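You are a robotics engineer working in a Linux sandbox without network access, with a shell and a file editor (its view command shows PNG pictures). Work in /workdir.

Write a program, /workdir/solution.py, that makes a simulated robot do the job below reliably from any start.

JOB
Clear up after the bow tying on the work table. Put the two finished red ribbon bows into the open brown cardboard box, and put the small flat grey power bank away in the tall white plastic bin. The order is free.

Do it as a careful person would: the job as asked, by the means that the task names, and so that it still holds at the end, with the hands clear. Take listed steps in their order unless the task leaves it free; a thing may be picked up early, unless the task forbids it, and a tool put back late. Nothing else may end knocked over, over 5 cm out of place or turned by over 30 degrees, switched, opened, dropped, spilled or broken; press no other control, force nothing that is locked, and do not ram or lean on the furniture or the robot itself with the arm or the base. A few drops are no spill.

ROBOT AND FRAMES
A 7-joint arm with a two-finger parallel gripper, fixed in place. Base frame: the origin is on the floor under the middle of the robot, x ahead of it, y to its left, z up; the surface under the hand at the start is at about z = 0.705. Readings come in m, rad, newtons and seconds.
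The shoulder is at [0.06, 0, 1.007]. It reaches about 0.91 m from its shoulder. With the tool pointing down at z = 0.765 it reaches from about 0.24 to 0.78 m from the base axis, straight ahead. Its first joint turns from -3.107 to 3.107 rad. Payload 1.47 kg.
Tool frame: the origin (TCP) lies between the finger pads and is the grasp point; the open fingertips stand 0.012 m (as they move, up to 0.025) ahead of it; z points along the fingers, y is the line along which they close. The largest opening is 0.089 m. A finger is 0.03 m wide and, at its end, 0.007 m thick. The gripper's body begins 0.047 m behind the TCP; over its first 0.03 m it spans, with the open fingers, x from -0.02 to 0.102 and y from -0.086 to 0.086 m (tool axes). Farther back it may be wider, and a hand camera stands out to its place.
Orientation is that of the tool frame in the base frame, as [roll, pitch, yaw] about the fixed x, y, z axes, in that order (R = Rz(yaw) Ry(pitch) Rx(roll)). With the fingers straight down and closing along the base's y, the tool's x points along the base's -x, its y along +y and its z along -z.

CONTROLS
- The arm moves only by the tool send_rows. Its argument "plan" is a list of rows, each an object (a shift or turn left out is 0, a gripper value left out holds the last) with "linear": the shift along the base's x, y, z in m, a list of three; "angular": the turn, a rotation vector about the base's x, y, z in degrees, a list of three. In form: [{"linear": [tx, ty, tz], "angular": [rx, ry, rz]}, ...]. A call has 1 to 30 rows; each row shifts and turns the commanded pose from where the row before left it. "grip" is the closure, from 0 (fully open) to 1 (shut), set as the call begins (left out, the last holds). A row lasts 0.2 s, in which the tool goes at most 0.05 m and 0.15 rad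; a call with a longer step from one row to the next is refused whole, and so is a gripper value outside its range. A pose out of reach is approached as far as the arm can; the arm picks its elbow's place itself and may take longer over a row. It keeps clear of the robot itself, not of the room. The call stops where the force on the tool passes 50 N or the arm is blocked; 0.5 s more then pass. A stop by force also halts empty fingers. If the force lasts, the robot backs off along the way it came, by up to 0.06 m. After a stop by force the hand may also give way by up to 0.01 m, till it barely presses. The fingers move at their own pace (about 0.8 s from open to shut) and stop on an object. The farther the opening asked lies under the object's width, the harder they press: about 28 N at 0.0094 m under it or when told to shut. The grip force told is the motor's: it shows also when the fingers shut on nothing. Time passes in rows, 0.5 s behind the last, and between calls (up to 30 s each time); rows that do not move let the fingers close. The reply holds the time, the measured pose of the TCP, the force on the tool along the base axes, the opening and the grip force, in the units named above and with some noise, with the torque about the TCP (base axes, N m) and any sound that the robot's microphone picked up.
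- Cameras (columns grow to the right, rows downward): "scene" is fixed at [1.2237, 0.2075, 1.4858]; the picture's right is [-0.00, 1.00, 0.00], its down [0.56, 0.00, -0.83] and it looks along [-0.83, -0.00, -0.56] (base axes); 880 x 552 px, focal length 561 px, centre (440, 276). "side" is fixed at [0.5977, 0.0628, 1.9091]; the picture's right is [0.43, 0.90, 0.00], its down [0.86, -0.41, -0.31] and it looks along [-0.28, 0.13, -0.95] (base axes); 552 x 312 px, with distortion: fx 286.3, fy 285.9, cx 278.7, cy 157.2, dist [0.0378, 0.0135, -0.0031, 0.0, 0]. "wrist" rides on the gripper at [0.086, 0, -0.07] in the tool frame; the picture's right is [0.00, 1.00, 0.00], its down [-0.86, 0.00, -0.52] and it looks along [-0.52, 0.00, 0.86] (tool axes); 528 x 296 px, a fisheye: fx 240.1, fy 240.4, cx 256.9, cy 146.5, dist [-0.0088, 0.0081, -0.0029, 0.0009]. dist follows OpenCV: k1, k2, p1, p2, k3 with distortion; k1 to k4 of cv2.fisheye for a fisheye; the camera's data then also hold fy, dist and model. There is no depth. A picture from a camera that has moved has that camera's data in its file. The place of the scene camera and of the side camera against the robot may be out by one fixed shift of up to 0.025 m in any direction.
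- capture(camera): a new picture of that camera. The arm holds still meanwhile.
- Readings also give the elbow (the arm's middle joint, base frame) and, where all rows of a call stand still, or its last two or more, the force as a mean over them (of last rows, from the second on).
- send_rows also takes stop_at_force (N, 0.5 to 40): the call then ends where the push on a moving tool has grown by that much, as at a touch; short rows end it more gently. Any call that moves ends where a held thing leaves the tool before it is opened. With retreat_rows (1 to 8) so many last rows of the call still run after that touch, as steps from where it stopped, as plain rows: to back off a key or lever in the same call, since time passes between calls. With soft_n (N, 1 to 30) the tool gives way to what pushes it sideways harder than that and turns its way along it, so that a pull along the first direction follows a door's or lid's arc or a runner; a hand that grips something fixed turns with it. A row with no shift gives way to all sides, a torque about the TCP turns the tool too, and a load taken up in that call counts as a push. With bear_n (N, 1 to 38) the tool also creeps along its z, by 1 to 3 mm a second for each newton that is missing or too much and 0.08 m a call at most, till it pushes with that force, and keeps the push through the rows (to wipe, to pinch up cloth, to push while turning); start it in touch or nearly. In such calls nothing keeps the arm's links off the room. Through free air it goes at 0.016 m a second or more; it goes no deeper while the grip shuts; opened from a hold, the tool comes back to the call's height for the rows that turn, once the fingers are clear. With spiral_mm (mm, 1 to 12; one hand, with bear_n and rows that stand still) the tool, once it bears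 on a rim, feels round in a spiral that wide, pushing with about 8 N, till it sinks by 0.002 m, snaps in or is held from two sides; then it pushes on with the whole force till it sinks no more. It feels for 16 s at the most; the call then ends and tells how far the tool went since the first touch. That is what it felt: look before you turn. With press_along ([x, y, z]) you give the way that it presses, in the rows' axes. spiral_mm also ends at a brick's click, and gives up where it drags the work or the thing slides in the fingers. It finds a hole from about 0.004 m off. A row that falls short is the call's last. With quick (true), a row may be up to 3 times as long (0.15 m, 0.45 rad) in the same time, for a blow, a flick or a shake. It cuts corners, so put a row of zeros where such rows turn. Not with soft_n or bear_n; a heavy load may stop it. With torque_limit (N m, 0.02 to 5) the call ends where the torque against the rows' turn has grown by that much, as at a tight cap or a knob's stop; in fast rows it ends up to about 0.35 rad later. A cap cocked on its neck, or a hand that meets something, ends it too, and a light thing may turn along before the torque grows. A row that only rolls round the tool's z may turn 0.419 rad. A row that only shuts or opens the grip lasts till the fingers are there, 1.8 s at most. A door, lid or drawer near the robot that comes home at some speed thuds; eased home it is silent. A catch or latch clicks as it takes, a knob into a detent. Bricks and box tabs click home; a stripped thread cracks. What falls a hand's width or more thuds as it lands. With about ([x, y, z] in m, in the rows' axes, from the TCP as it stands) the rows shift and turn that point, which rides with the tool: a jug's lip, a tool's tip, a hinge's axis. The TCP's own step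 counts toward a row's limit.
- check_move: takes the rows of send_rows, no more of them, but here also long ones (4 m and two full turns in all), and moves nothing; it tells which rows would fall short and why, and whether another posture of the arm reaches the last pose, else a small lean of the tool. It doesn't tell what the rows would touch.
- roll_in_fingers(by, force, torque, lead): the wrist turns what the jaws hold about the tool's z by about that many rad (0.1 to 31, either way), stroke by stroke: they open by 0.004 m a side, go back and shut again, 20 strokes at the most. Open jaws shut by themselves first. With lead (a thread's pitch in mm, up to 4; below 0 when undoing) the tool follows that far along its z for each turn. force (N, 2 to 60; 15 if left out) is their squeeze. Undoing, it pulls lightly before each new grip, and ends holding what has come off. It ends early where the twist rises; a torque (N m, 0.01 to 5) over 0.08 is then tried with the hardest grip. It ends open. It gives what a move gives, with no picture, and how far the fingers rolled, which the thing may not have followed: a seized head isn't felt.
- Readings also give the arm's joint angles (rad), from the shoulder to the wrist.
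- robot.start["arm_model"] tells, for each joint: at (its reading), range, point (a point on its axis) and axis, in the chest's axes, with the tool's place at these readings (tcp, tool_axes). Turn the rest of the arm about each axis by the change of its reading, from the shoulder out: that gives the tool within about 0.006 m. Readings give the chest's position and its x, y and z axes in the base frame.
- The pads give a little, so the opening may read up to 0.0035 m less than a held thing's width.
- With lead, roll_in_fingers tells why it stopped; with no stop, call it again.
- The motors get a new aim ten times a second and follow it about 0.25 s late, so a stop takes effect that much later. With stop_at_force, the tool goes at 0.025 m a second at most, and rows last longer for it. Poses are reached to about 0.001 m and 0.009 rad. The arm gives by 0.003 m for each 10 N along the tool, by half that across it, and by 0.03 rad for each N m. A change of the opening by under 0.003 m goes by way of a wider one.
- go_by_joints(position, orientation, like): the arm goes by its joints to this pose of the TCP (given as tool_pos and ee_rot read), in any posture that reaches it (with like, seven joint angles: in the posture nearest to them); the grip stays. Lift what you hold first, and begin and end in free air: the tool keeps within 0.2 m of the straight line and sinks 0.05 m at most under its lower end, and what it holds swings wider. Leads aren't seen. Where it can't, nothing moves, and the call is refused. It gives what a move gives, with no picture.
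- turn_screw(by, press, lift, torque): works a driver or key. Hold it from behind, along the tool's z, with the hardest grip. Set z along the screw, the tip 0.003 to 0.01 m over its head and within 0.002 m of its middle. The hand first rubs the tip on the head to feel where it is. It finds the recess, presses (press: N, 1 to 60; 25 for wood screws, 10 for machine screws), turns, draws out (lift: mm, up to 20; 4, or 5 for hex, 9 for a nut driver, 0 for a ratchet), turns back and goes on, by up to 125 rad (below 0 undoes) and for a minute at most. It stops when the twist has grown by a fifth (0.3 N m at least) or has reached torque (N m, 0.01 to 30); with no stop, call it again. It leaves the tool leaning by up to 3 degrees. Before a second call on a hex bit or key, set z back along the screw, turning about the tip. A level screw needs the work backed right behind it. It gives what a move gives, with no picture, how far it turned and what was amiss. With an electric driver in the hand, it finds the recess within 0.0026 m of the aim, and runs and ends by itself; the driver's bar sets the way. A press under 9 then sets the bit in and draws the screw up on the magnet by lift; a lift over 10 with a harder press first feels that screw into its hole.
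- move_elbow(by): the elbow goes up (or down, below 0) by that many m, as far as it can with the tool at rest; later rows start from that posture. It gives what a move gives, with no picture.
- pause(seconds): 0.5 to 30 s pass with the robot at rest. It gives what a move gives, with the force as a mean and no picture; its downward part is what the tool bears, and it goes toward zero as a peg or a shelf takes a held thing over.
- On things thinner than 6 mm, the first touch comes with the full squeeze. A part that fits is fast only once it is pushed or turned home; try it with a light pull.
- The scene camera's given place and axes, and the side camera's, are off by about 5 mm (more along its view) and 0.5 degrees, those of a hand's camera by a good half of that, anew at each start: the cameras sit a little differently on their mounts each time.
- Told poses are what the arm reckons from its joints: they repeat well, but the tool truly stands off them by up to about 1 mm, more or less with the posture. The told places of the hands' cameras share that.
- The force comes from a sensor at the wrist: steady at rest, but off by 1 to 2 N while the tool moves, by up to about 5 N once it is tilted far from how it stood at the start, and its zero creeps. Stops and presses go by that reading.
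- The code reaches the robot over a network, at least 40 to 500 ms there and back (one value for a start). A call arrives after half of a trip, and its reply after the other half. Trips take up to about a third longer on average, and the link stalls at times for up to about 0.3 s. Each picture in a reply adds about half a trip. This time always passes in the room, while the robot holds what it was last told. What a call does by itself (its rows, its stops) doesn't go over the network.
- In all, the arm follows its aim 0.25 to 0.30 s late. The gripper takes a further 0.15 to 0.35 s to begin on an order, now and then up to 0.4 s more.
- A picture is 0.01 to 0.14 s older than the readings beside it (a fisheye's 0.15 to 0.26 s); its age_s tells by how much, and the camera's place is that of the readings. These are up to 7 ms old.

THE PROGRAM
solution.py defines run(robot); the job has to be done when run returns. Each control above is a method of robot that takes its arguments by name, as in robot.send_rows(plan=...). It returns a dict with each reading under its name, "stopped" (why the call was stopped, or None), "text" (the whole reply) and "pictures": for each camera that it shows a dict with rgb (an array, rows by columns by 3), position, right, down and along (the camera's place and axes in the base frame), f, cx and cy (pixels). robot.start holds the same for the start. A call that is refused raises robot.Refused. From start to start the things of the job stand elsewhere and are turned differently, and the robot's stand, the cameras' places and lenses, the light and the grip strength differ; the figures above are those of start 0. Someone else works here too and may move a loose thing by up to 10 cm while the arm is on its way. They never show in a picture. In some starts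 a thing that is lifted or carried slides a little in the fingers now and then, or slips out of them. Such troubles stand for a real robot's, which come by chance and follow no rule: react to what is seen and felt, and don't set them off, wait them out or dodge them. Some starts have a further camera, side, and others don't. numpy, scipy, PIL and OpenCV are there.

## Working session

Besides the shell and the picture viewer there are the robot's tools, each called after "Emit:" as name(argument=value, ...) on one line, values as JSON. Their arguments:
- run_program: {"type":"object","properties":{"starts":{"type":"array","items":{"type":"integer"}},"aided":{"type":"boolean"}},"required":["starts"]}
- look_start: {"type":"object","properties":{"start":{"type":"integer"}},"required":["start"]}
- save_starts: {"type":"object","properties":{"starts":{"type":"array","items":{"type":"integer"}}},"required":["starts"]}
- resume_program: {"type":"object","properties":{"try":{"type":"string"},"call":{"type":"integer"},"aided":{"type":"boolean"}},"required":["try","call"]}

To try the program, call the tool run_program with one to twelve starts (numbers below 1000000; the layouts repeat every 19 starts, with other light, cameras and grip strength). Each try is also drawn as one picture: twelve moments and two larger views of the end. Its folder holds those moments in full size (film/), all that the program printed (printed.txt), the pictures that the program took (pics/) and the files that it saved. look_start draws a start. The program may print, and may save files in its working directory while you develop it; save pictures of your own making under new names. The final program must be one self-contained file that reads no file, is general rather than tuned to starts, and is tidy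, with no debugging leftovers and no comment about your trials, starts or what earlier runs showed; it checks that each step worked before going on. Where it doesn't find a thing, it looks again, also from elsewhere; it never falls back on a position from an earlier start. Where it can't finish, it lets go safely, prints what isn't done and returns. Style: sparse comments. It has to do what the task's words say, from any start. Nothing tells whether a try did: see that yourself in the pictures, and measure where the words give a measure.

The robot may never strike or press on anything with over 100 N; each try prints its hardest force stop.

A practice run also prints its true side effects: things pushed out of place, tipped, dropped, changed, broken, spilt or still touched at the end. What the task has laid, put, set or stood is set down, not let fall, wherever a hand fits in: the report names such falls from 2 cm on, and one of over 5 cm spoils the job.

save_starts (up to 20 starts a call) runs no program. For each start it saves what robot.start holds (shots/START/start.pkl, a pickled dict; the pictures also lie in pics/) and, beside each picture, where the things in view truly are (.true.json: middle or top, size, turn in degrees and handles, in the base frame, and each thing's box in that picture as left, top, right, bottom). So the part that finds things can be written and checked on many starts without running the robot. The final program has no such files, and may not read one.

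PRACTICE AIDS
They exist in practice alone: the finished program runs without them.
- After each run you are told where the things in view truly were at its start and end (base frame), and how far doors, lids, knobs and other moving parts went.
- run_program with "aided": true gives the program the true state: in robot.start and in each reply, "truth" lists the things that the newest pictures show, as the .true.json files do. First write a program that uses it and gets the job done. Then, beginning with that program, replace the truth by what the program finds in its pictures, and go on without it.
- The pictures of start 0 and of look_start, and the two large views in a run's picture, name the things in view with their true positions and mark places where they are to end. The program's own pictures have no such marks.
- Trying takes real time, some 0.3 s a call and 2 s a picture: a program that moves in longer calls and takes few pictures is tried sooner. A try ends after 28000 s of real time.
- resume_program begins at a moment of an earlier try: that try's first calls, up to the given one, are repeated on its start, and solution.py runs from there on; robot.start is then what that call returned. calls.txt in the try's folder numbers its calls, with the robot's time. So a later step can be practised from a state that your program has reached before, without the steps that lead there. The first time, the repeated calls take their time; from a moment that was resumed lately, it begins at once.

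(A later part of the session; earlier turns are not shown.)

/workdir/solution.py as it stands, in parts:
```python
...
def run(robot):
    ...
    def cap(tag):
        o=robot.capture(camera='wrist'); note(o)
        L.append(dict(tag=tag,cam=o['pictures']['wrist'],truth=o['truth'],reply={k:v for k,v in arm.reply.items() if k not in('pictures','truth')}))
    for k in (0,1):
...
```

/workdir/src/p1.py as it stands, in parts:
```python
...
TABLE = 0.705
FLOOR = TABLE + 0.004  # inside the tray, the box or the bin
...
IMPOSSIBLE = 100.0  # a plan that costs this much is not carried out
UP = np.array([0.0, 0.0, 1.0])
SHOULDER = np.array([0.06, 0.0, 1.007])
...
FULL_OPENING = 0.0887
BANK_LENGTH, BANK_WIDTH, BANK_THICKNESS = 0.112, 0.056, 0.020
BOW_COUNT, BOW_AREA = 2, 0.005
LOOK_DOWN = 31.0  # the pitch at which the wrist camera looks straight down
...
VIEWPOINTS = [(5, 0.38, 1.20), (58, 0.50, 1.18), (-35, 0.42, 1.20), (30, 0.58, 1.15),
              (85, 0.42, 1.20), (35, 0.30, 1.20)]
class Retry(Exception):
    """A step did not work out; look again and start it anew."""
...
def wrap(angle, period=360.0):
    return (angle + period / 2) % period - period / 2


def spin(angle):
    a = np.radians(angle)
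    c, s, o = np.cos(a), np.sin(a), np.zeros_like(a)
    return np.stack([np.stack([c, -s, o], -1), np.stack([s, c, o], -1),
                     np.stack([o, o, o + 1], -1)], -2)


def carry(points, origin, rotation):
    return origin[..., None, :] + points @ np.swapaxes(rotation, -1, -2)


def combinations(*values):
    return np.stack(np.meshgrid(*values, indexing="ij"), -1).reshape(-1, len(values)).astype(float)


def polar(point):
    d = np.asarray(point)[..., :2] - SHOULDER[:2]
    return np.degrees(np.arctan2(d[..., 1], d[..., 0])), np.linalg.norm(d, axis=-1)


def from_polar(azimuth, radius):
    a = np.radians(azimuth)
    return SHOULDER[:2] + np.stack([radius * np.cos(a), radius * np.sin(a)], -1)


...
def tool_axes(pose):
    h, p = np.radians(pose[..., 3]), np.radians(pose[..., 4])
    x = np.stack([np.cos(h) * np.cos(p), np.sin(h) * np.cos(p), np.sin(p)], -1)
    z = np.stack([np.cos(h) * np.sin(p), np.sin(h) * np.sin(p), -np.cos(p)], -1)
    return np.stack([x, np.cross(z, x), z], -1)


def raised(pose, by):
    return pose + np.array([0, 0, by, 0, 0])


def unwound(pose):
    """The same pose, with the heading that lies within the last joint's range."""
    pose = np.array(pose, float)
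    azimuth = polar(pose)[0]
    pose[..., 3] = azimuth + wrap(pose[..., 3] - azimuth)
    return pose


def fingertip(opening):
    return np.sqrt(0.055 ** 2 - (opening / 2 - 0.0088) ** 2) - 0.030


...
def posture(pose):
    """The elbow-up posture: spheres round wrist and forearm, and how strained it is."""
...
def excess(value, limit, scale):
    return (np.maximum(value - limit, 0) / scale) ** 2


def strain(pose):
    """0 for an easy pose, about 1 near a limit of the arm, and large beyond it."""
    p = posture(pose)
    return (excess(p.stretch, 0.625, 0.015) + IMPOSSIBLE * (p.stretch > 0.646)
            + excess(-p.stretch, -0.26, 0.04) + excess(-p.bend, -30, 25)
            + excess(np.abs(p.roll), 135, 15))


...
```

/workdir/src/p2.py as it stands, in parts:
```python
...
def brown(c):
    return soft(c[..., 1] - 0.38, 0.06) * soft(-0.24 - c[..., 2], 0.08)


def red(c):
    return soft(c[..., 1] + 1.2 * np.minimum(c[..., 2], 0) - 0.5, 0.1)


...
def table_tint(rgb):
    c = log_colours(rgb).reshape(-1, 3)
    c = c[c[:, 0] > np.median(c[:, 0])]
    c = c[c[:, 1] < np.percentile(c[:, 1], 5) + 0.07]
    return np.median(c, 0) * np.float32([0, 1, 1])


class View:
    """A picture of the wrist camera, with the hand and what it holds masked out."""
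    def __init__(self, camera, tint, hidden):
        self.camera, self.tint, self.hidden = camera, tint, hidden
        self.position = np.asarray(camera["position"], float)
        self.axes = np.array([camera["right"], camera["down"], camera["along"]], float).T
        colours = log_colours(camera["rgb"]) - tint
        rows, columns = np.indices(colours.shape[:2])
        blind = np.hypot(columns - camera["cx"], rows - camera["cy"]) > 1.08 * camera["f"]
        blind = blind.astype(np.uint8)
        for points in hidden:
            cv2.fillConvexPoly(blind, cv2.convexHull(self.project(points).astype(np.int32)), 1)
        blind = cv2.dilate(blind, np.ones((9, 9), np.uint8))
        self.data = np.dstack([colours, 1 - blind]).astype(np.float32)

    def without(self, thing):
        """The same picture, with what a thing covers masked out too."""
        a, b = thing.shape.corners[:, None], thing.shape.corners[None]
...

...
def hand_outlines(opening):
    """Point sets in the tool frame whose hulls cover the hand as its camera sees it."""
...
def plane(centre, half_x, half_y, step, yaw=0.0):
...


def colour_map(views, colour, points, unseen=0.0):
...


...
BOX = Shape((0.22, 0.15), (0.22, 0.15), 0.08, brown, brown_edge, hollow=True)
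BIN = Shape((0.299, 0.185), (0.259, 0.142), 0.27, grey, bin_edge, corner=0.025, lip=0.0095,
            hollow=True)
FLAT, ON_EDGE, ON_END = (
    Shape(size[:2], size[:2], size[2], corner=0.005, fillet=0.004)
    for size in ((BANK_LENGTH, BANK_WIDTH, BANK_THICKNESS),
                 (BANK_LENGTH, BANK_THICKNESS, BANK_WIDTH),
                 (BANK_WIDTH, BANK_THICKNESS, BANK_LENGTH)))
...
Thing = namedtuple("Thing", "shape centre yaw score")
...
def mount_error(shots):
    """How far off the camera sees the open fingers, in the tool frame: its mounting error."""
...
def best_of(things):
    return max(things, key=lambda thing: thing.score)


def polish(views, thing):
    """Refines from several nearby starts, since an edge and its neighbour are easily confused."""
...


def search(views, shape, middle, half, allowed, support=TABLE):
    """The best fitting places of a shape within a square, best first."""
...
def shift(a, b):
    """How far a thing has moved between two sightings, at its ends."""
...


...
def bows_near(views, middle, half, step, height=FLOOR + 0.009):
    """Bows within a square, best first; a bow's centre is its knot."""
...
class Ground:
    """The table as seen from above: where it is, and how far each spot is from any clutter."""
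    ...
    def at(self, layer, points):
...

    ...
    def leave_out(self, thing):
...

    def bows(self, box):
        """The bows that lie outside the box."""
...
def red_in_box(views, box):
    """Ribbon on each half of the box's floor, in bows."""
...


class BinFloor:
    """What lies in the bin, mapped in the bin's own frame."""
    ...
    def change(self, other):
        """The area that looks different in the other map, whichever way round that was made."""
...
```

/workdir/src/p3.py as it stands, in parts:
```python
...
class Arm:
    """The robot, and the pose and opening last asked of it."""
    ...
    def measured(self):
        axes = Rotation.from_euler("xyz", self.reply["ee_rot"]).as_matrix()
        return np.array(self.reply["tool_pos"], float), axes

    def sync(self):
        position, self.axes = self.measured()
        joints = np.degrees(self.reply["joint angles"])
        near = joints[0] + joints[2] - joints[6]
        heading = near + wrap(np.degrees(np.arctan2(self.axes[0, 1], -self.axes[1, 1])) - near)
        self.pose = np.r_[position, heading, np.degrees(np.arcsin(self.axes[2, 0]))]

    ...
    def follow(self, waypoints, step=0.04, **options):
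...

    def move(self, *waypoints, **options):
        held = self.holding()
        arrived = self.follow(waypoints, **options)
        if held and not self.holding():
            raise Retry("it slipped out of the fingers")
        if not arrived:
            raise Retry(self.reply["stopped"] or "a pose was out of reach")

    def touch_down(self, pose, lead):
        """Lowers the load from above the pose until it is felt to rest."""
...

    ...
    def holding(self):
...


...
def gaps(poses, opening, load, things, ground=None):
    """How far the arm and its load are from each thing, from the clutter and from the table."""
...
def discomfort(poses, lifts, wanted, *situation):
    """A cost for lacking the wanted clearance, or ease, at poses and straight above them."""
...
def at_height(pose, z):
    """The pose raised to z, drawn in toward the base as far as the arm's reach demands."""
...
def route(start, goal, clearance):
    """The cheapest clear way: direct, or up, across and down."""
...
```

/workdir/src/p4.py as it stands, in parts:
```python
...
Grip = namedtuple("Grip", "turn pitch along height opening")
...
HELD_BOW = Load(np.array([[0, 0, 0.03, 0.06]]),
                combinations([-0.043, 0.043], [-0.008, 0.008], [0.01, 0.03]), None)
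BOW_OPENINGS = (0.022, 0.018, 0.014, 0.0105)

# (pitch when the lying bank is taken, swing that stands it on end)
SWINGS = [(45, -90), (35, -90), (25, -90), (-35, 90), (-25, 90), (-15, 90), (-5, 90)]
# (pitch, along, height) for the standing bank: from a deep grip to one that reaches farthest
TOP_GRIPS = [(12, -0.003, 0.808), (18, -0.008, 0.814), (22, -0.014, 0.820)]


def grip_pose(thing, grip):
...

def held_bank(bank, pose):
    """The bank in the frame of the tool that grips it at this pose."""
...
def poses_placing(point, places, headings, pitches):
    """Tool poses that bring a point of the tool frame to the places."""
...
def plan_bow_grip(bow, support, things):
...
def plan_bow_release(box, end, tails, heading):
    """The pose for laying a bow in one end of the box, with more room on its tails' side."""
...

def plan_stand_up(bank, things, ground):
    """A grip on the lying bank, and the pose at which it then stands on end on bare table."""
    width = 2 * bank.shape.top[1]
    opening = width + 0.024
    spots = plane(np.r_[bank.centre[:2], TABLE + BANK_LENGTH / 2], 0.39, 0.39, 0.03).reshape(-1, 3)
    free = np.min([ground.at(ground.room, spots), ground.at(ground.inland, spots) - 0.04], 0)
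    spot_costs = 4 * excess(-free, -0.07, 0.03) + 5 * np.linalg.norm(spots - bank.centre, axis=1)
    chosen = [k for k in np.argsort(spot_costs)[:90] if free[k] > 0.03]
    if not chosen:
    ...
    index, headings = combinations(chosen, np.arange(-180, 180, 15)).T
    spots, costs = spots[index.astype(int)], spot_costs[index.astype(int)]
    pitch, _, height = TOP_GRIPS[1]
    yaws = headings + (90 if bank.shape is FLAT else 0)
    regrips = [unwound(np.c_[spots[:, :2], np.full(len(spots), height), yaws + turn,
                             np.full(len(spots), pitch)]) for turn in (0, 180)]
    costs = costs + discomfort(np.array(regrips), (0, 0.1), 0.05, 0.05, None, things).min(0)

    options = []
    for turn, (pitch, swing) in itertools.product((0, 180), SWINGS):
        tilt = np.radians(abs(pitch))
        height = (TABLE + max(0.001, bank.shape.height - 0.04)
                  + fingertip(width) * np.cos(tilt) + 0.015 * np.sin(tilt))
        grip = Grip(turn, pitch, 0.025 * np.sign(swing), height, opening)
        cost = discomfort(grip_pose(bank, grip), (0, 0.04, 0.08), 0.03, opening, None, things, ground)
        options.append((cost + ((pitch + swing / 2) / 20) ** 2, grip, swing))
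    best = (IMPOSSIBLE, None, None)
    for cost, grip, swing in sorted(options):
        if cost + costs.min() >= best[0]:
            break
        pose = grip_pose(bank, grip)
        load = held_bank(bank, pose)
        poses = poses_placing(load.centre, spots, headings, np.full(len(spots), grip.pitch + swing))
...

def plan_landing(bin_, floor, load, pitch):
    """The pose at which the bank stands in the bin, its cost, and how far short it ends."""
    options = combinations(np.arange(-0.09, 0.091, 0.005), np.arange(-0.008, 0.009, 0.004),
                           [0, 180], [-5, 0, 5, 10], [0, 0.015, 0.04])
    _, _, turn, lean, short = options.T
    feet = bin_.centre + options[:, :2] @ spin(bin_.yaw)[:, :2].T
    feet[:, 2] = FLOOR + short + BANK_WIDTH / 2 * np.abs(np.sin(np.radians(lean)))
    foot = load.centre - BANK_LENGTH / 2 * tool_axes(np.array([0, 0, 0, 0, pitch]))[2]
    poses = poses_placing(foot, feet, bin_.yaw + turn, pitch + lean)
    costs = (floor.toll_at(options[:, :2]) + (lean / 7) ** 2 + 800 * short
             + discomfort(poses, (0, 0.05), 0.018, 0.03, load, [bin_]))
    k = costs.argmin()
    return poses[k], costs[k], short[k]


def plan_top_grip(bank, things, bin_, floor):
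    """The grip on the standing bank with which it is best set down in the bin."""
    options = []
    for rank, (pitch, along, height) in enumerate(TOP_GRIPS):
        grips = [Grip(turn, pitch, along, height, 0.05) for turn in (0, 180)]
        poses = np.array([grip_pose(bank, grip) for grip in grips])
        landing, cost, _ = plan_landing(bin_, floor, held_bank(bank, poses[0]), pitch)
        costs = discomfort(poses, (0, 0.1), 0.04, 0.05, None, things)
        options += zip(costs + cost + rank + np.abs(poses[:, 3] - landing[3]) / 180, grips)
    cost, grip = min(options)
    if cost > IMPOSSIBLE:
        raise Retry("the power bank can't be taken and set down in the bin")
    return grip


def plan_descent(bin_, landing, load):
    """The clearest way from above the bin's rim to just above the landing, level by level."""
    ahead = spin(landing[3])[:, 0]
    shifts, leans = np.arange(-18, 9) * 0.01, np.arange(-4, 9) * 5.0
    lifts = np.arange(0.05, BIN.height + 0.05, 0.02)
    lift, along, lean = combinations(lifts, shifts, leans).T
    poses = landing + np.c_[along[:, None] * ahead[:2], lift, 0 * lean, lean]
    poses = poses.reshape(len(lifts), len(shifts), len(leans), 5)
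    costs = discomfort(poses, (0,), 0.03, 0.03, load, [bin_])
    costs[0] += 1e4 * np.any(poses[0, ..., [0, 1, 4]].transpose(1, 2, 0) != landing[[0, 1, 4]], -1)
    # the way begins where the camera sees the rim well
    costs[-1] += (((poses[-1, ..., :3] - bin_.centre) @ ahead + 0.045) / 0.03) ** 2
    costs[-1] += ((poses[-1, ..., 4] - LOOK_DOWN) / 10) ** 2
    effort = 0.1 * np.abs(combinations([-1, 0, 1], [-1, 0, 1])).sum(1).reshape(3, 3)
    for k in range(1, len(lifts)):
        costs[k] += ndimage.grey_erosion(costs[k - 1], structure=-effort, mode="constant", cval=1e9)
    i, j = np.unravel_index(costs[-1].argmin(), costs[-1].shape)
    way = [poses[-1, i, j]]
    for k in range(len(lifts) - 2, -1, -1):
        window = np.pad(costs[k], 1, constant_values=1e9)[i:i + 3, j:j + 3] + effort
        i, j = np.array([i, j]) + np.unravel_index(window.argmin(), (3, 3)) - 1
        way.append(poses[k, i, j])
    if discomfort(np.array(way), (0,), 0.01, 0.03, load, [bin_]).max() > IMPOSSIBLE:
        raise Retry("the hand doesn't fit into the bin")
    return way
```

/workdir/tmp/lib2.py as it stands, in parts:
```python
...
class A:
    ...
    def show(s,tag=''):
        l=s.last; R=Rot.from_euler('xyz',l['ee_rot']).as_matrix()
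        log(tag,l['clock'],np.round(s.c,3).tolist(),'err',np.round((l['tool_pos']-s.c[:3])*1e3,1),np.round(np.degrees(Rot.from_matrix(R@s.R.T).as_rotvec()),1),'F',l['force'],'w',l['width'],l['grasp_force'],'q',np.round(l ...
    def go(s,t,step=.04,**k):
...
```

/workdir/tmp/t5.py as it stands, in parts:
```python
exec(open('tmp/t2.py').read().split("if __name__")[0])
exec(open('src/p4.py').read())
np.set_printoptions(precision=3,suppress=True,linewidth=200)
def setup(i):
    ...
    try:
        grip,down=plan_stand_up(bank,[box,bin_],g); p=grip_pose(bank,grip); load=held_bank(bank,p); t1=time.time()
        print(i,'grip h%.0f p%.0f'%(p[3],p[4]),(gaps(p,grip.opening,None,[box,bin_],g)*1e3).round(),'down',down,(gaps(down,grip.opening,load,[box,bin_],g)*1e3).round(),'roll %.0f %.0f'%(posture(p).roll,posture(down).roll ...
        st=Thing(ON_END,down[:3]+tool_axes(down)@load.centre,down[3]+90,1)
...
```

```bash
cd /workdir && python - <<'EOF'
s=open('src/p4.py').read()
a=s.index('def plan_stand_up'); b=s.index('def plan_landing')
s=s[:a]+'''def lying_grip(shape, turn, pitch, swing):
    """A grip across the lying bank, toward the end that the swing brings to the top."""
    width, tilt = 2 * shape.top[1], np.radians(abs(pitch))
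    tips = TABLE + max(0.001, shape.height - 0.04)
    height = tips + fingertip(width) * np.cos(tilt) + 0.015 * np.sin(tilt)
    return Grip(turn, pitch, 0.025 * np.sign(swing), height, width + 0.024)


def ease_of_taking(spots, yaws, grips, things):
    """The cost of the best of these grips, for the bank at each spot and yaw."""
    costs = []
    for grip in grips:
        places = spots + grip.along * spin(yaws + grip.turn)[:, :, 0]
        poses = np.c_[places[:, :2], 0 * yaws + grip.height, yaws + grip.turn, 0 * yaws + grip.pitch]
        costs.append(discomfort(unwound(poses), (0, 0.09), 0.05, grip.opening, None, things))
    return np.min(costs, 0)


def free_spots(bank, ground):
    spots = plane(np.r_[bank.centre[:2], 0], 0.39, 0.39, 0.03).reshape(-1, 3)
    free = np.minimum(ground.at(ground.room, spots), ground.at(ground.inland, spots) - 0.04)
    costs = 4 * excess(-free, -0.07, 0.03) + 5 * np.linalg.norm(spots[:, :2] - bank.centre[:2], axis=1)
    chosen = [k for k in np.argsort(costs)[:90] if free[k] > 0.03]
    if not chosen:
        raise Retry("there is no free spot on the table")
    return spots[chosen], costs[chosen]


def plan_stand_up(bank, things, ground):
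    """A grip on the lying bank, the pose for setting it down, and how it will then be.

    It is stood on end if there is room for that, or else laid where there will be.
    """
    spots, spot_costs = free_spots(bank, ground)
    index, headings = combinations(range(len(spots)), np.arange(-180, 180, 15)).T
    spots, spot_costs = spots[index.astype(int)], spot_costs[index.astype(int)]
    standing_yaws = headings + (90 if bank.shape is FLAT else 0)
    stood = ease_of_taking(spots, standing_yaws, TOP_GRIPS[:2], things)
    laid = 6 + ease_of_taking(spots, headings, [lying_grip(bank.shape, turn, *SWINGS[1])
                                                for turn in (0, 180)], things)
    least, plan = IMPOSSIBLE, None
    for (pitch, swing), turn in itertools.product(SWINGS, (0, 180)):
        shape, yaws, later = (ON_END, standing_yaws, stood) if swing else (bank.shape, headings, laid)
        grip = lying_grip(bank.shape, turn, pitch, swing)
        pose = grip_pose(bank, grip)
        costs = (spot_costs + later + ((pitch + swing / 2) / 20) ** 2
                 + discomfort(pose, (0, 0.04, 0.08), 0.03, grip.opening, None, things, ground))
        if costs.min() >= least:
            continue
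        load, places = held_bank(bank, pose), spots + UP * (TABLE + shape.height / 2)
        poses = poses_placing(load.centre, places, headings, 0 * headings + pitch + swing)
        costs += np.abs(poses[:, 3] - pose[3]) / 180
        costs += discomfort(poses, (0, 0.08), 0.04, grip.opening, load, things, ground)
        k = costs.argmin()
        if costs[k] < least:
            least, plan = costs[k], (grip, poses[k], Thing(shape, places[k], yaws[k], 1.0))
    if plan is None:
        raise Retry("there is no room to take the power bank")
    return plan


'''+s[b:]
s=s.replace('''# (pitch when the lying bank is taken, swing that stands it on end)
SWINGS = [(45, -90), (35, -90), (25, -90), (-35, 90), (-25, 90), (-15, 90), (-5, 90)]
# (pitch, along, height) for the standing bank: from a deep grip to one that reaches farthest
TOP_GRIPS = [(12, -0.003, 0.808), (18, -0.008, 0.814), (22, -0.014, 0.820)]
''','''# (pitch when the lying bank is taken, swing that stands it on end or 0 for only carrying it)
SWINGS = [(45, -90), (35, -90), (25, -90), (-35, 90), (-25, 90), (0, 0), (12, 0), (-12, 0), (25, 0)]
# for the standing bank: from the deepest grip to the one that reaches farthest
TOP_GRIPS = [Grip(turn, *grip, 0.05)
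             for grip in ((12, -0.003, 0.808), (18, -0.008, 0.814), (22, -0.014, 0.820))
             for turn in (0, 180)]
''')
a=s.index('    options = []\n    for rank'); b=s.index('    cost, grip = min(options)')
s=s[:a]+'''    options = []
    for grip in TOP_GRIPS:
        pose = grip_pose(bank, grip)
        landing, cost, _ = plan_landing(bin_, floor, held_bank(bank, pose), grip.pitch)
        cost += discomfort(pose, (0, 0.1), 0.04, grip.opening, None, things)
        options.append((cost + 150 * (grip.height - 0.808) + abs(pose[3] - landing[3]) / 180, grip))
'''+s[b:]
s=s.replace("    costs[0] += 1e4 * np.any(poses[0, ..., [0, 1, 4]].transpose(1, 2, 0) != landing[[0, 1, 4]], -1)\n","    costs[0] += 1e4 * (np.abs(shifts)[:, None] + np.abs(leans) > 0)\n")
open('src/p4.py','w').write(s)
EOF
cat > src/p5.py <<'EOF'


# ---------------------------------------------------------------- the job

class Job:
    def __init__(self, robot):
        self.robot, self.arm = robot, Arm(robot)
        self.tint = self.mount = None
        self.ground = self.box = self.bin = self.bank = None
        self.bows, self.boxed = [], 0.0
        self.bank_last_at = self.taken_from = self.floor = None
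        self.bank_in_bin = False

    def go(self, goal):
        arm, things = self.arm, [self.box, self.bin, self.bank]
        arm.move(*route(arm.pose, goal,
                        lambda poses: gaps(poses, arm.opening, arm.load, things, self.ground)))

    def look(self):
        camera = dict(self.robot.capture(camera="wrist")["pictures"]["wrist"])
        position, axes = self.arm.measured()
        if self.tint is None:
            self.tint = table_tint(camera["rgb"])
            start = self.robot.start
            self.mount = mount_error([
                (View(camera, self.tint, []), position, axes),
                (View(start["pictures"]["wrist"], self.tint, []), *Arm(self.robot).measured())])
        camera["position"] = np.asarray(camera["position"]) - axes @ self.mount
        hidden = hand_outlines(self.arm.reply["width"])
        if self.arm.load:
            hidden.append(self.arm.load.corners)
        return View(camera, self.tint, [carry(points, position, axes) for points in hidden])

    def survey(self):
        """Looks over the table, from more and more places as long as something is missing."""
        self.arm.grip(FULL_OPENING)
        views = []
        for azimuth, radius, height in VIEWPOINTS:
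            self.go(np.r_[from_polar(azimuth, radius), height, azimuth, LOOK_DOWN])
            views.append(self.look())
            if len(views) >= 2 and self.identify(views):
                return

    def identify(self, views):
        ground = self.ground = Ground(views)

        def find(shape, least, middle=SHOULDER + [0.4, 0, 0], half=0.95):
            return [t for t in search(views, shape, middle, half, ground.on_table) if t.score > least]

        self.bin = best_of(find(BIN, 0.45))
        if self.bin:
            views = [view.without(self.bin) for view in views]
        self.box = best_of(find(BOX, 0.5))
        self.bows = ground.bows(self.box)
        self.boxed = red_in_box(views, self.box).sum() if self.box else 0.0
        self.bank = None
        if not self.bank_in_bin:
            found, last = find(FLAT, 0.55), self.bank_last_at
            if last is not None:
                found += find(ON_EDGE, 0.55, last, 0.3) + find(ON_END, 0.55, last, 0.15)
                found = [t._replace(score=t.score - 0.4 * np.linalg.norm(t.centre - last)) for t in found]
            self.bank = best_of(found)
        if self.bank:
            self.bank_last_at = self.bank.centre
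            ground.leave_out(self.bank)
        bows_seen = len(self.bows) + self.boxed > BOW_COUNT - 0.8
        return self.bin and self.box and bows_seen and (self.bank or self.bank_in_bin)

    def sight(self, thing, view=None):
        """Where a thing is now: it may have been moved since it was last seen."""
        view = view or self.look()
        if thing.shape is None:
            found = bows_near([view], thing.centre, 0.02, 0.001)
            found = found or bows_near([view], thing.centre, 0.13, 0.002)
            if not found:
                raise Retry("a bow is not where it was")
            return found[0]
        sure, least = (0.52, 0.42) if thing.shape is BIN else (0.65, 0.5)
        seen = polish([view], thing)
        if seen.score < sure:
            shapes = [thing.shape] if thing.shape.hollow else [FLAT, ON_EDGE, ON_END]
            found = best_of([t for shape in shapes
                             for t in search([view], shape, thing.centre, 0.14, self.ground.on_table)])
            if found and found.score > seen.score + 0.05:
                seen = polish([view], found)
        if seen.score < least or seen.shape is not thing.shape:
            raise Retry("a thing is not as it was")
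        return seen._replace(yaw=thing.yaw + wrap(seen.yaw - thing.yaw, 180))

    def surround(self, thing, plan):
        """Brings the open fingers round a thing, following it if it moves meanwhile."""
        arm, grip = self.arm, None
        for _ in range(5):
            grip = grip or plan(thing)
            self.go(raised(grip_pose(thing, grip), 0.07))
            arm.grip(grip.opening)
            before, thing = thing, self.sight(thing)
            if shift(before, thing) < 0.02:
                pose = grip_pose(thing, grip)
                arm.move(raised(pose, 0.06))
                arrived = arm.follow([pose], step=0.005, stop_at_force=4)
                before, thing = thing, self.sight(thing)
                if arrived and shift(before, thing) < 0.012:
                    return thing, grip
                arm.move(raised(arm.pose, 0.07), step=0.015)
            if shift(before, thing) >= 0.02:
                grip = None
        raise Retry("the fingers did not get round it")

    def take(self, openings, widths, load, lift):
        """Closes the fingers, checks that they hold something of the right width, and lifts."""
        arm = self.arm
        self.taken_from = (arm.pose, arm.opening)
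        for opening in openings:
            arm.grip(opening)
        if not widths[0] < arm.reply["width"] < widths[1]:
            arm.grip(self.taken_from[1])
            raise Retry("the grip missed")
        arm.load = load
        arm.move(raised(arm.pose, lift), step=0.02)

    def release(self, opening, lift):
        self.arm.load = None
        self.arm.grip(opening)
        self.arm.move(raised(self.arm.pose, lift), step=0.015)

    def move_bow(self, bow):
        arm = self.arm
        around = plane(np.r_[bow.centre[:2], TABLE], 0.04, 0.04, 0.01)
        support = TABLE if self.ground.at(self.ground.bare, around).mean() > 0.2 else FLOOR
        bow, grip = self.surround(bow, lambda seen: plan_bow_grip(seen, support, [self.box, self.bin]))
        tails = np.sign(spin(bow.yaw)[:, 1] @ spin(arm.pose[3])[:, 1])
        self.take(BOW_OPENINGS, (0.0114, 0.02), HELD_BOW, 0.09)
        for _ in range(4):
            pose = plan_bow_release(self.box, self.free_end, tails, arm.pose[3])
            self.go(raised(pose, 0.17))
            before, self.box = self.box, self.sight(self.box)
            if shift(before, self.box) > 0.025:
                continue
            pose = plan_bow_release(self.box, self.free_end, tails, arm.pose[3])
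            arm.move(raised(pose, 0.10), step=0.02)
            arrived = arm.follow([pose], step=0.005, stop_at_force=4)
            if not arm.holding():
                raise Retry("it slipped out of the fingers")
            beneath = plane(np.r_[pose[:2], FLOOR], 0.04, 0.05, 0.005, pose[3])
            cardboard = colour_map([self.look()], lambda c: brown(c) + red(c), beneath, unseen=1.0)
            if arrived and cardboard.mean() > 0.8:
                self.release(0.03, 0.12)
                self.free_end = -self.free_end
                return
            arm.move(raised(pose, 0.17), step=0.02)
        raise Retry("the bow could not be laid in the box")

    def move_bows(self):
        self.free_end = (-1, 1)[red_in_box(self.ground.views, self.box).argmin()]
        for bow in self.bows:
            self.move_bow(bow)

    def look_into_bin(self):
        self.arm.grip(FULL_OPENING)
        for _ in range(3):
            azimuth = polar(self.bin.centre)[0]
            heading = azimuth + wrap(self.bin.yaw - azimuth, 180)
            place = self.bin.centre - 0.045 * spin(heading)[:, 0]
            self.go(at_height(np.r_[place[:2], 1.14, heading, LOOK_DOWN], 1.14))
            view = self.look()
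            before, self.bin = self.bin, self.sight(self.bin, view)
            if shift(before, self.bin) < 0.03:
                return BinFloor(view, self.bin)
        raise Retry("the bin is not where it was")

    def take_bank(self, plan):
        def plan_for(seen):
            self.bank, self.bank_last_at = seen, seen.centre
            self.ground.leave_out(seen)
            return plan(seen)

        bank, grip = self.surround(self.bank, plan_for)
        width = BANK_WIDTH if bank.shape is FLAT else BANK_THICKNESS
        load, self.bank = held_bank(bank, self.arm.pose), None
        self.take([width - 0.0105], (width - 0.005, width + 0.004), load, 0.08)
        return grip

    def stand_bank_up(self):
        plans = []

        def plan(bank):
            plans.append(plan_stand_up(bank, [self.box, self.bin], self.ground))
            return plans[-1][0]

        self.take_bank(plan)
        grip, pose, bank = plans[-1]
        pose[:3] = bank.centre - tool_axes(pose) @ self.arm.load.centre
        self.go(raised(pose, 0.05))
        if not self.arm.touch_down(pose, 0.02):
            raise Retry("the power bank did not come to rest on the table")
        self.bank, self.bank_last_at = bank, bank.centre
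        self.release(grip.opening, 0.08)

    def lower_into_bin(self, pitch):
        """True once the held bank has been let go at the bottom, False if the bin has moved."""
        arm = self.arm
        landing, cost, short = plan_landing(self.bin, self.floor, arm.load, pitch)
        if cost > IMPOSSIBLE:
            raise Retry("the bottom of the bin is out of reach")
        way = plan_descent(self.bin, landing, arm.load)
        self.go(way[0])
        planned_for, self.bin = self.bin, self.sight(self.bin)
        if shift(planned_for, self.bin) > 0.008:
            return False
        try:
            arm.move(*way[1:4], step=0.005, stop_at_force=6)
            self.bin = self.sight(self.bin)
            if shift(planned_for, self.bin) > 0.015:
                return False
            arm.move(*way[4:], step=0.005, stop_at_force=6)
            if short:
                arm.move(landing, step=0.005, stop_at_force=4)
            elif not arm.touch_down(landing, 0.02):
                raise Retry("the power bank did not come to rest in the bin")
            arm.load = None
            arm.grip(0.032)
            return True
        finally:
            for_retreat = [pose for pose in way[::-1] if pose[2] > arm.pose[2]]
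            arm.follow(for_retreat, step=0.012)

    def move_bank(self):
        self.floor = self.look_into_bin()
        for _ in range(2):
            if self.bank.shape is not ON_END:
                self.stand_bank_up()
        if self.bank.shape is not ON_END:
            raise Retry("the power bank has not been stood up")
        grip = self.take_bank(lambda bank: plan_top_grip(bank, [self.box, self.bin], self.bin, self.floor))
        if not any(self.lower_into_bin(grip.pitch) for _ in range(4)):
            raise Retry("the bin kept moving")
        self.check_bin()

    def check_bin(self):
        self.bank_in_bin = self.look_into_bin().change(self.floor) > 0.0004

    def recover(self):
        """Puts back whatever is still held, and lifts the hand clear."""
        arm = self.arm
        if arm.holding():
            pose, opening = self.taken_from
            self.go(raised(pose, 0.07))
            if arm.load is HELD_BOW:
                arm.follow([raised(pose, 0.003)], step=0.005, stop_at_force=4)
            else:
                arm.touch_down(pose, 0.02)
            arm.grip(opening)
        arm.load = None
        if arm.pose[2] < 0.9:
            arm.follow([raised(arm.pose, 0.08)], step=0.015)

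    def left_to_do(self):
        left = []
        if self.bows or self.boxed < BOW_COUNT - 0.8:
            left.append("the bows are not both in the box")
        if not self.bank_in_bin:
            left.append("the power bank is not in the bin")
        return left


def run(robot):
    job = Job(robot)
    bow_tries = bank_tries = 0
    for _ in range(14):
        try:
            job.survey()
            if job.bows and job.box and bow_tries < 5:
                bow_tries += 1
                job.move_bows()
            elif job.bank and job.bin and bank_tries < 6:
                bank_tries += 1
                job.move_bank()
            else:
                if job.floor and job.bin and not job.bank and not job.bank_in_bin:
                    job.check_bin()
                break
        except (Retry, robot.Refused) as trouble:
            print("Looking again:", trouble)
            job.recover()
    left = job.left_to_do()
    print("Not done: " + "; ".join(left) if left else "Done.")
EOF
python - <<'EOF'
s=open('/workdir/src/p2.py').read()
s=s.replace("key=lambda thing: thing.score)\n\n\ndef polish","key=lambda thing: thing.score, default=None)\n\n\ndef polish")
open('/workdir/src/p2.py','w').write(s)
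EOF
cat > tmp/debug.py <<'EOF'


# ---- development logging (not part of the final program)
import pickle, time as _time, traceback
_run = run
def _fmt(x):
    if isinstance(x, Thing):
        names={id(BOX):'BOX',id(BIN):'BIN',id(FLAT):'FLAT',id(ON_EDGE):'EDGE',id(ON_END):'END',id(None):'bow'}
        return '%s(%.3f %.3f %.0f s%.2f)'%(names[id(x.shape)],x.centre[0],x.centre[1],x.yaw,x.score)
    if isinstance(x,np.ndarray): return str(np.round(x,3).tolist())
    if isinstance(x,Grip): return 'Grip(%s)'%' '.join('%.3g'%v for v in x)
    if isinstance(x,(list,tuple)): return '['+', '.join(map(_fmt,x))+']'
    if isinstance(x,(float,np.floating)): return '%.4g'%x
    return str(x)
def run(robot):
    f=open('log.txt','w'); L=[]; last={}; G=globals(); saved=[]
    def log(*a): print(*map(_fmt,a),file=f,flush=True)
    class R:
        Refused=robot.Refused; start=robot.start; n=0
        def send_rows(s,**k):
            r=robot.send_rows(**k); s.n+=1; last['r']=r
            A=Rotation.from_euler('xyz',r['ee_rot']).as_matrix()
            log(' %d t%.0f n%d'%(s.n,r['clock'],len(k['plan'])),np.array(r['tool_pos']),'h%.0f p%.0f'%(np.degrees(np.arctan2(A[0,1],-A[1,1])),np.degrees(np.arcsin(A[2,0]))),'F',np.round(r['force'],1),'w%.4f g%.0f'%(r['width'],r['grasp_force']),'q',np.degrees(r['joint angles']).round().astype(int).tolist().__str__().replace(' ',''),r['stopped'] or '',[str(r[x])[:90] for x in r if x.startswith(('out of','sound'))] or '')
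            return r
        def capture(s,**k):
            o=robot.capture(**k); s.n+=1; r=last.get('r',robot.start)
            L.append(dict(n=s.n,cam=o['pictures']['wrist'],truth=o.get('truth'),reply={k:v for k,v in r.items() if k not in('pictures','truth')}))
            log(' %d PIC %d'%(s.n,len(L)-1),*['%s(%.3f %.3f %.3f y%s t%s)'%(t['name'].split()[-1],*t['centre'],t.get('yaw'),t.get('tilt')) for t in o.get('truth',[]) if t['name'].split()[-1] in('bow','box','bin','bank')])
            return o
    def wrapm(owner,name,after):
        old=owner[name] if isinstance(owner,dict) else getattr(owner,name)
        def new(*a,**k):
            try: out=old(*a,**k)
            except Retry as e: log('RETRY in',name,e); raise
            log(name,*after(a,out)); return out
        put=(lambda v: owner.__setitem__(name,v)) if isinstance(owner,dict) else (lambda v: setattr(owner,name,v))
        put(new); saved.append((put,old))
    wrapm(Job,'identify',lambda a,o:(a[0].bin,a[0].box,a[0].bank,a[0].bows,'boxed',a[0].boxed,'mount',a[0].mount))
    wrapm(Job,'sight',lambda a,o:(o,'shift',shift(a[1],o)))
    for n in ('move_bow','stand_bank_up','move_bank','recover','surround','lower_into_bin'): wrapm(Job,n,lambda a,o:('done',))
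    wrapm(BinFloor,'change',lambda a,o:(o,))
    wrapm(G,'plan_stand_up',lambda a,o:o); wrapm(G,'plan_top_grip',lambda a,o:(o,))
    try: _run(R())
    except Exception: log(traceback.format_exc()); raise
    finally:
        for put,old in saved: put(old)
        pickle.dump(L,open('log.pkl','wb'))
EOF
cat > build.sh <<'EOF'
#!/bin/sh
cd /workdir; cat src/p1.py src/p2.py src/p3.py src/p4.py src/p5.py $1 > solution.py && python -c "import solution"
EOF
chmod +x build.sh; ./build.sh tmp/debug.py
sed -i 's/grip,down=plan_stand_up/grip,down,st=plan_stand_up/; /st=Thing(ON_END/d' tmp/t5.py
python - <<'EOF'
exec(open('/workdir/tmp/t5.py').read().rsplit("if __name__",1)[0])
for i in (38,44,49,52,55):
    V,g,box,bin_,bank,floor=setup(i)
    for k in range(2):
        t0=time.time(); grip,down,st=plan_stand_up(bank,[box,bin_],g); p=grip_pose(bank,grip); load=held_bank(bank,p)
        print(i,'grip h%.0f p%.0f'%(p[3],p[4]),(gaps(p,grip.opening,None,[box,bin_],g)*1e3).round(),'down',down,(gaps(down,grip.opening,load,[box,bin_],g)*1e3).round(),'roll %.0f %.0f'%(posture(p).roll,posture(down).roll),'%.1fs'%(time.time()-t0))
        bank=st
        if st.shape is ON_END: break
EOF
```

```text
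38 grip h90 p35 [97. 90. 45. 22.] down [  0.442   0.192   0.786  45.    -55.   ] [99. 46. 39. 40.] roll -144 -10 0.7s
44 grip h90 p0 [54. 32. 47. 29.] down [  0.35    0.27    0.728 165.      0.   ] [33. 63. 47. 37.] roll -47 -122 0.4s
44 grip h-15 p35 [64. 44. 45. 10.] down [  0.367   0.274   0.786  15.    -55.   ] [51. 45. 39. 33.] roll 148 13 0.4s
49 grip h90 p25 [25. 51. 47. 27.] down [  0.392   0.272   0.786  45.    -65.   ] [73. 42. 18. 44.] roll -127 -3 0.4s
52 grip h-90 p0 [22. 63. 47. 29.] down [  0.36    0.35    0.728 -75.      0.   ] [93. 43. 47. 44.] roll 143 124 0.5s
52 grip h105 p35 [58. 83. 45. 28.] down [  0.342   0.302   0.786  45.    -55.   ] [76. 43. 39. 37.] roll -140 1 0.6s
55 grip h90 p0 [38. 77. 47. 29.] down [  0.44    0.28    0.728 135.      0.   ] [82. 43. 47. 36.] roll -53 -99 0.5s
55 grip h135 p35 [ 64. 123.  45.   8.] down [  0.423   0.276   0.786 195.    -55.   ] [59. 63. 39. 37.] roll -143 -16 0.4s
```

```bash
cd /workdir && python - <<'EOF'
s=open('src/p1.py').read()
s=s.replace("+ excess(np.abs(p.roll), 135, 15))","+ excess(np.abs(p.roll), 135, 15) + excess(np.abs(pose[..., 3] - polar(pose)[0]), 125, 15))")
open('src/p1.py','w').write(s)
EOF
./build.sh tmp/debug.py
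```

```text
(no output)
```

Emit:
run_program(starts=[38,39], aided=true)

```text
start 38: the program did not end by itself; ended at 33 s after 16 calls; force stops 0; side effects: the physics blew up; chassis is still touched; chassis is still touched; chassis is still touched; chassis is still touched; picture: runs/013_start38/film.png
truly, at the start (base frame, m): ribbon bow middle [0.686, 0.137, 0.713], turned 96.0 degrees; small packing box middle [0.464, -0.073, 0.745], turned -163.0 degrees; ribbon bow middle [0.699, 0.23, 0.713], turned -94.0 degrees; grey power bank middle [0.4, 0.27, 0.715], turned 90.0 degrees; white plastic bin middle [0.369, 0.523, 0.84], turned 87.0 degrees

start 39: the program ran to its end; ended at 501 s after 200 calls; force stops 0; side effects: none; picture: runs/013_start39/film.png
truly, at the start (base frame, m): ribbon bow middle [0.636, 0.137, 0.713], turned 96.0 degrees; small packing box middle [0.386, 0.009, 0.745], turned -13.0 degrees; ribbon bow middle [0.649, 0.23, 0.713], turned -94.0 degrees; grey power bank middle [0.35, 0.27, 0.715], turned 90.0 degrees; white plastic bin middle [0.33, 0.698, 0.84], turned -81.0 degrees
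truly, at the end (base frame, m): ribbon bow middle [0.35, -0.032, 0.731], turned 81.0 degrees; small packing box middle [0.385, 0.009, 0.747], turned -15.0 degrees; ribbon bow middle [0.411, 0.055, 0.724], turned -104.0 degrees; grey power bank middle [0.411, 0.245, 0.715], turned 112.0 degrees; white plastic bin middle [0.33, 0.698, 0.84], turned -81.0 degrees
truly, parts that move: kitchen scale tare button slides from 0 (shut) to 2 (open) mm: -0 at the start, -0 to -0 on the way, -0 at the end; tally counter count key slides from 0 (shut) to 5 (open) mm: -0 at the start, -0 to -0 on the way, -0 at the end; tally counter clear key slides from 0 (shut) to 5 (open) mm: -0 at the start, -0 to -0 on the way, -0 at the end
Looking again: there is no room to take the power bank
Looking again: the power bank did not come to rest on the table
Looking again: the power bank did not come to rest on the table
Looking again: the power bank did not come to rest on the table
Looking again: the power bank did not come to rest on the table
Looking again: the power bank did not come to rest on the table
Not done: the power bank is not in the bin
```

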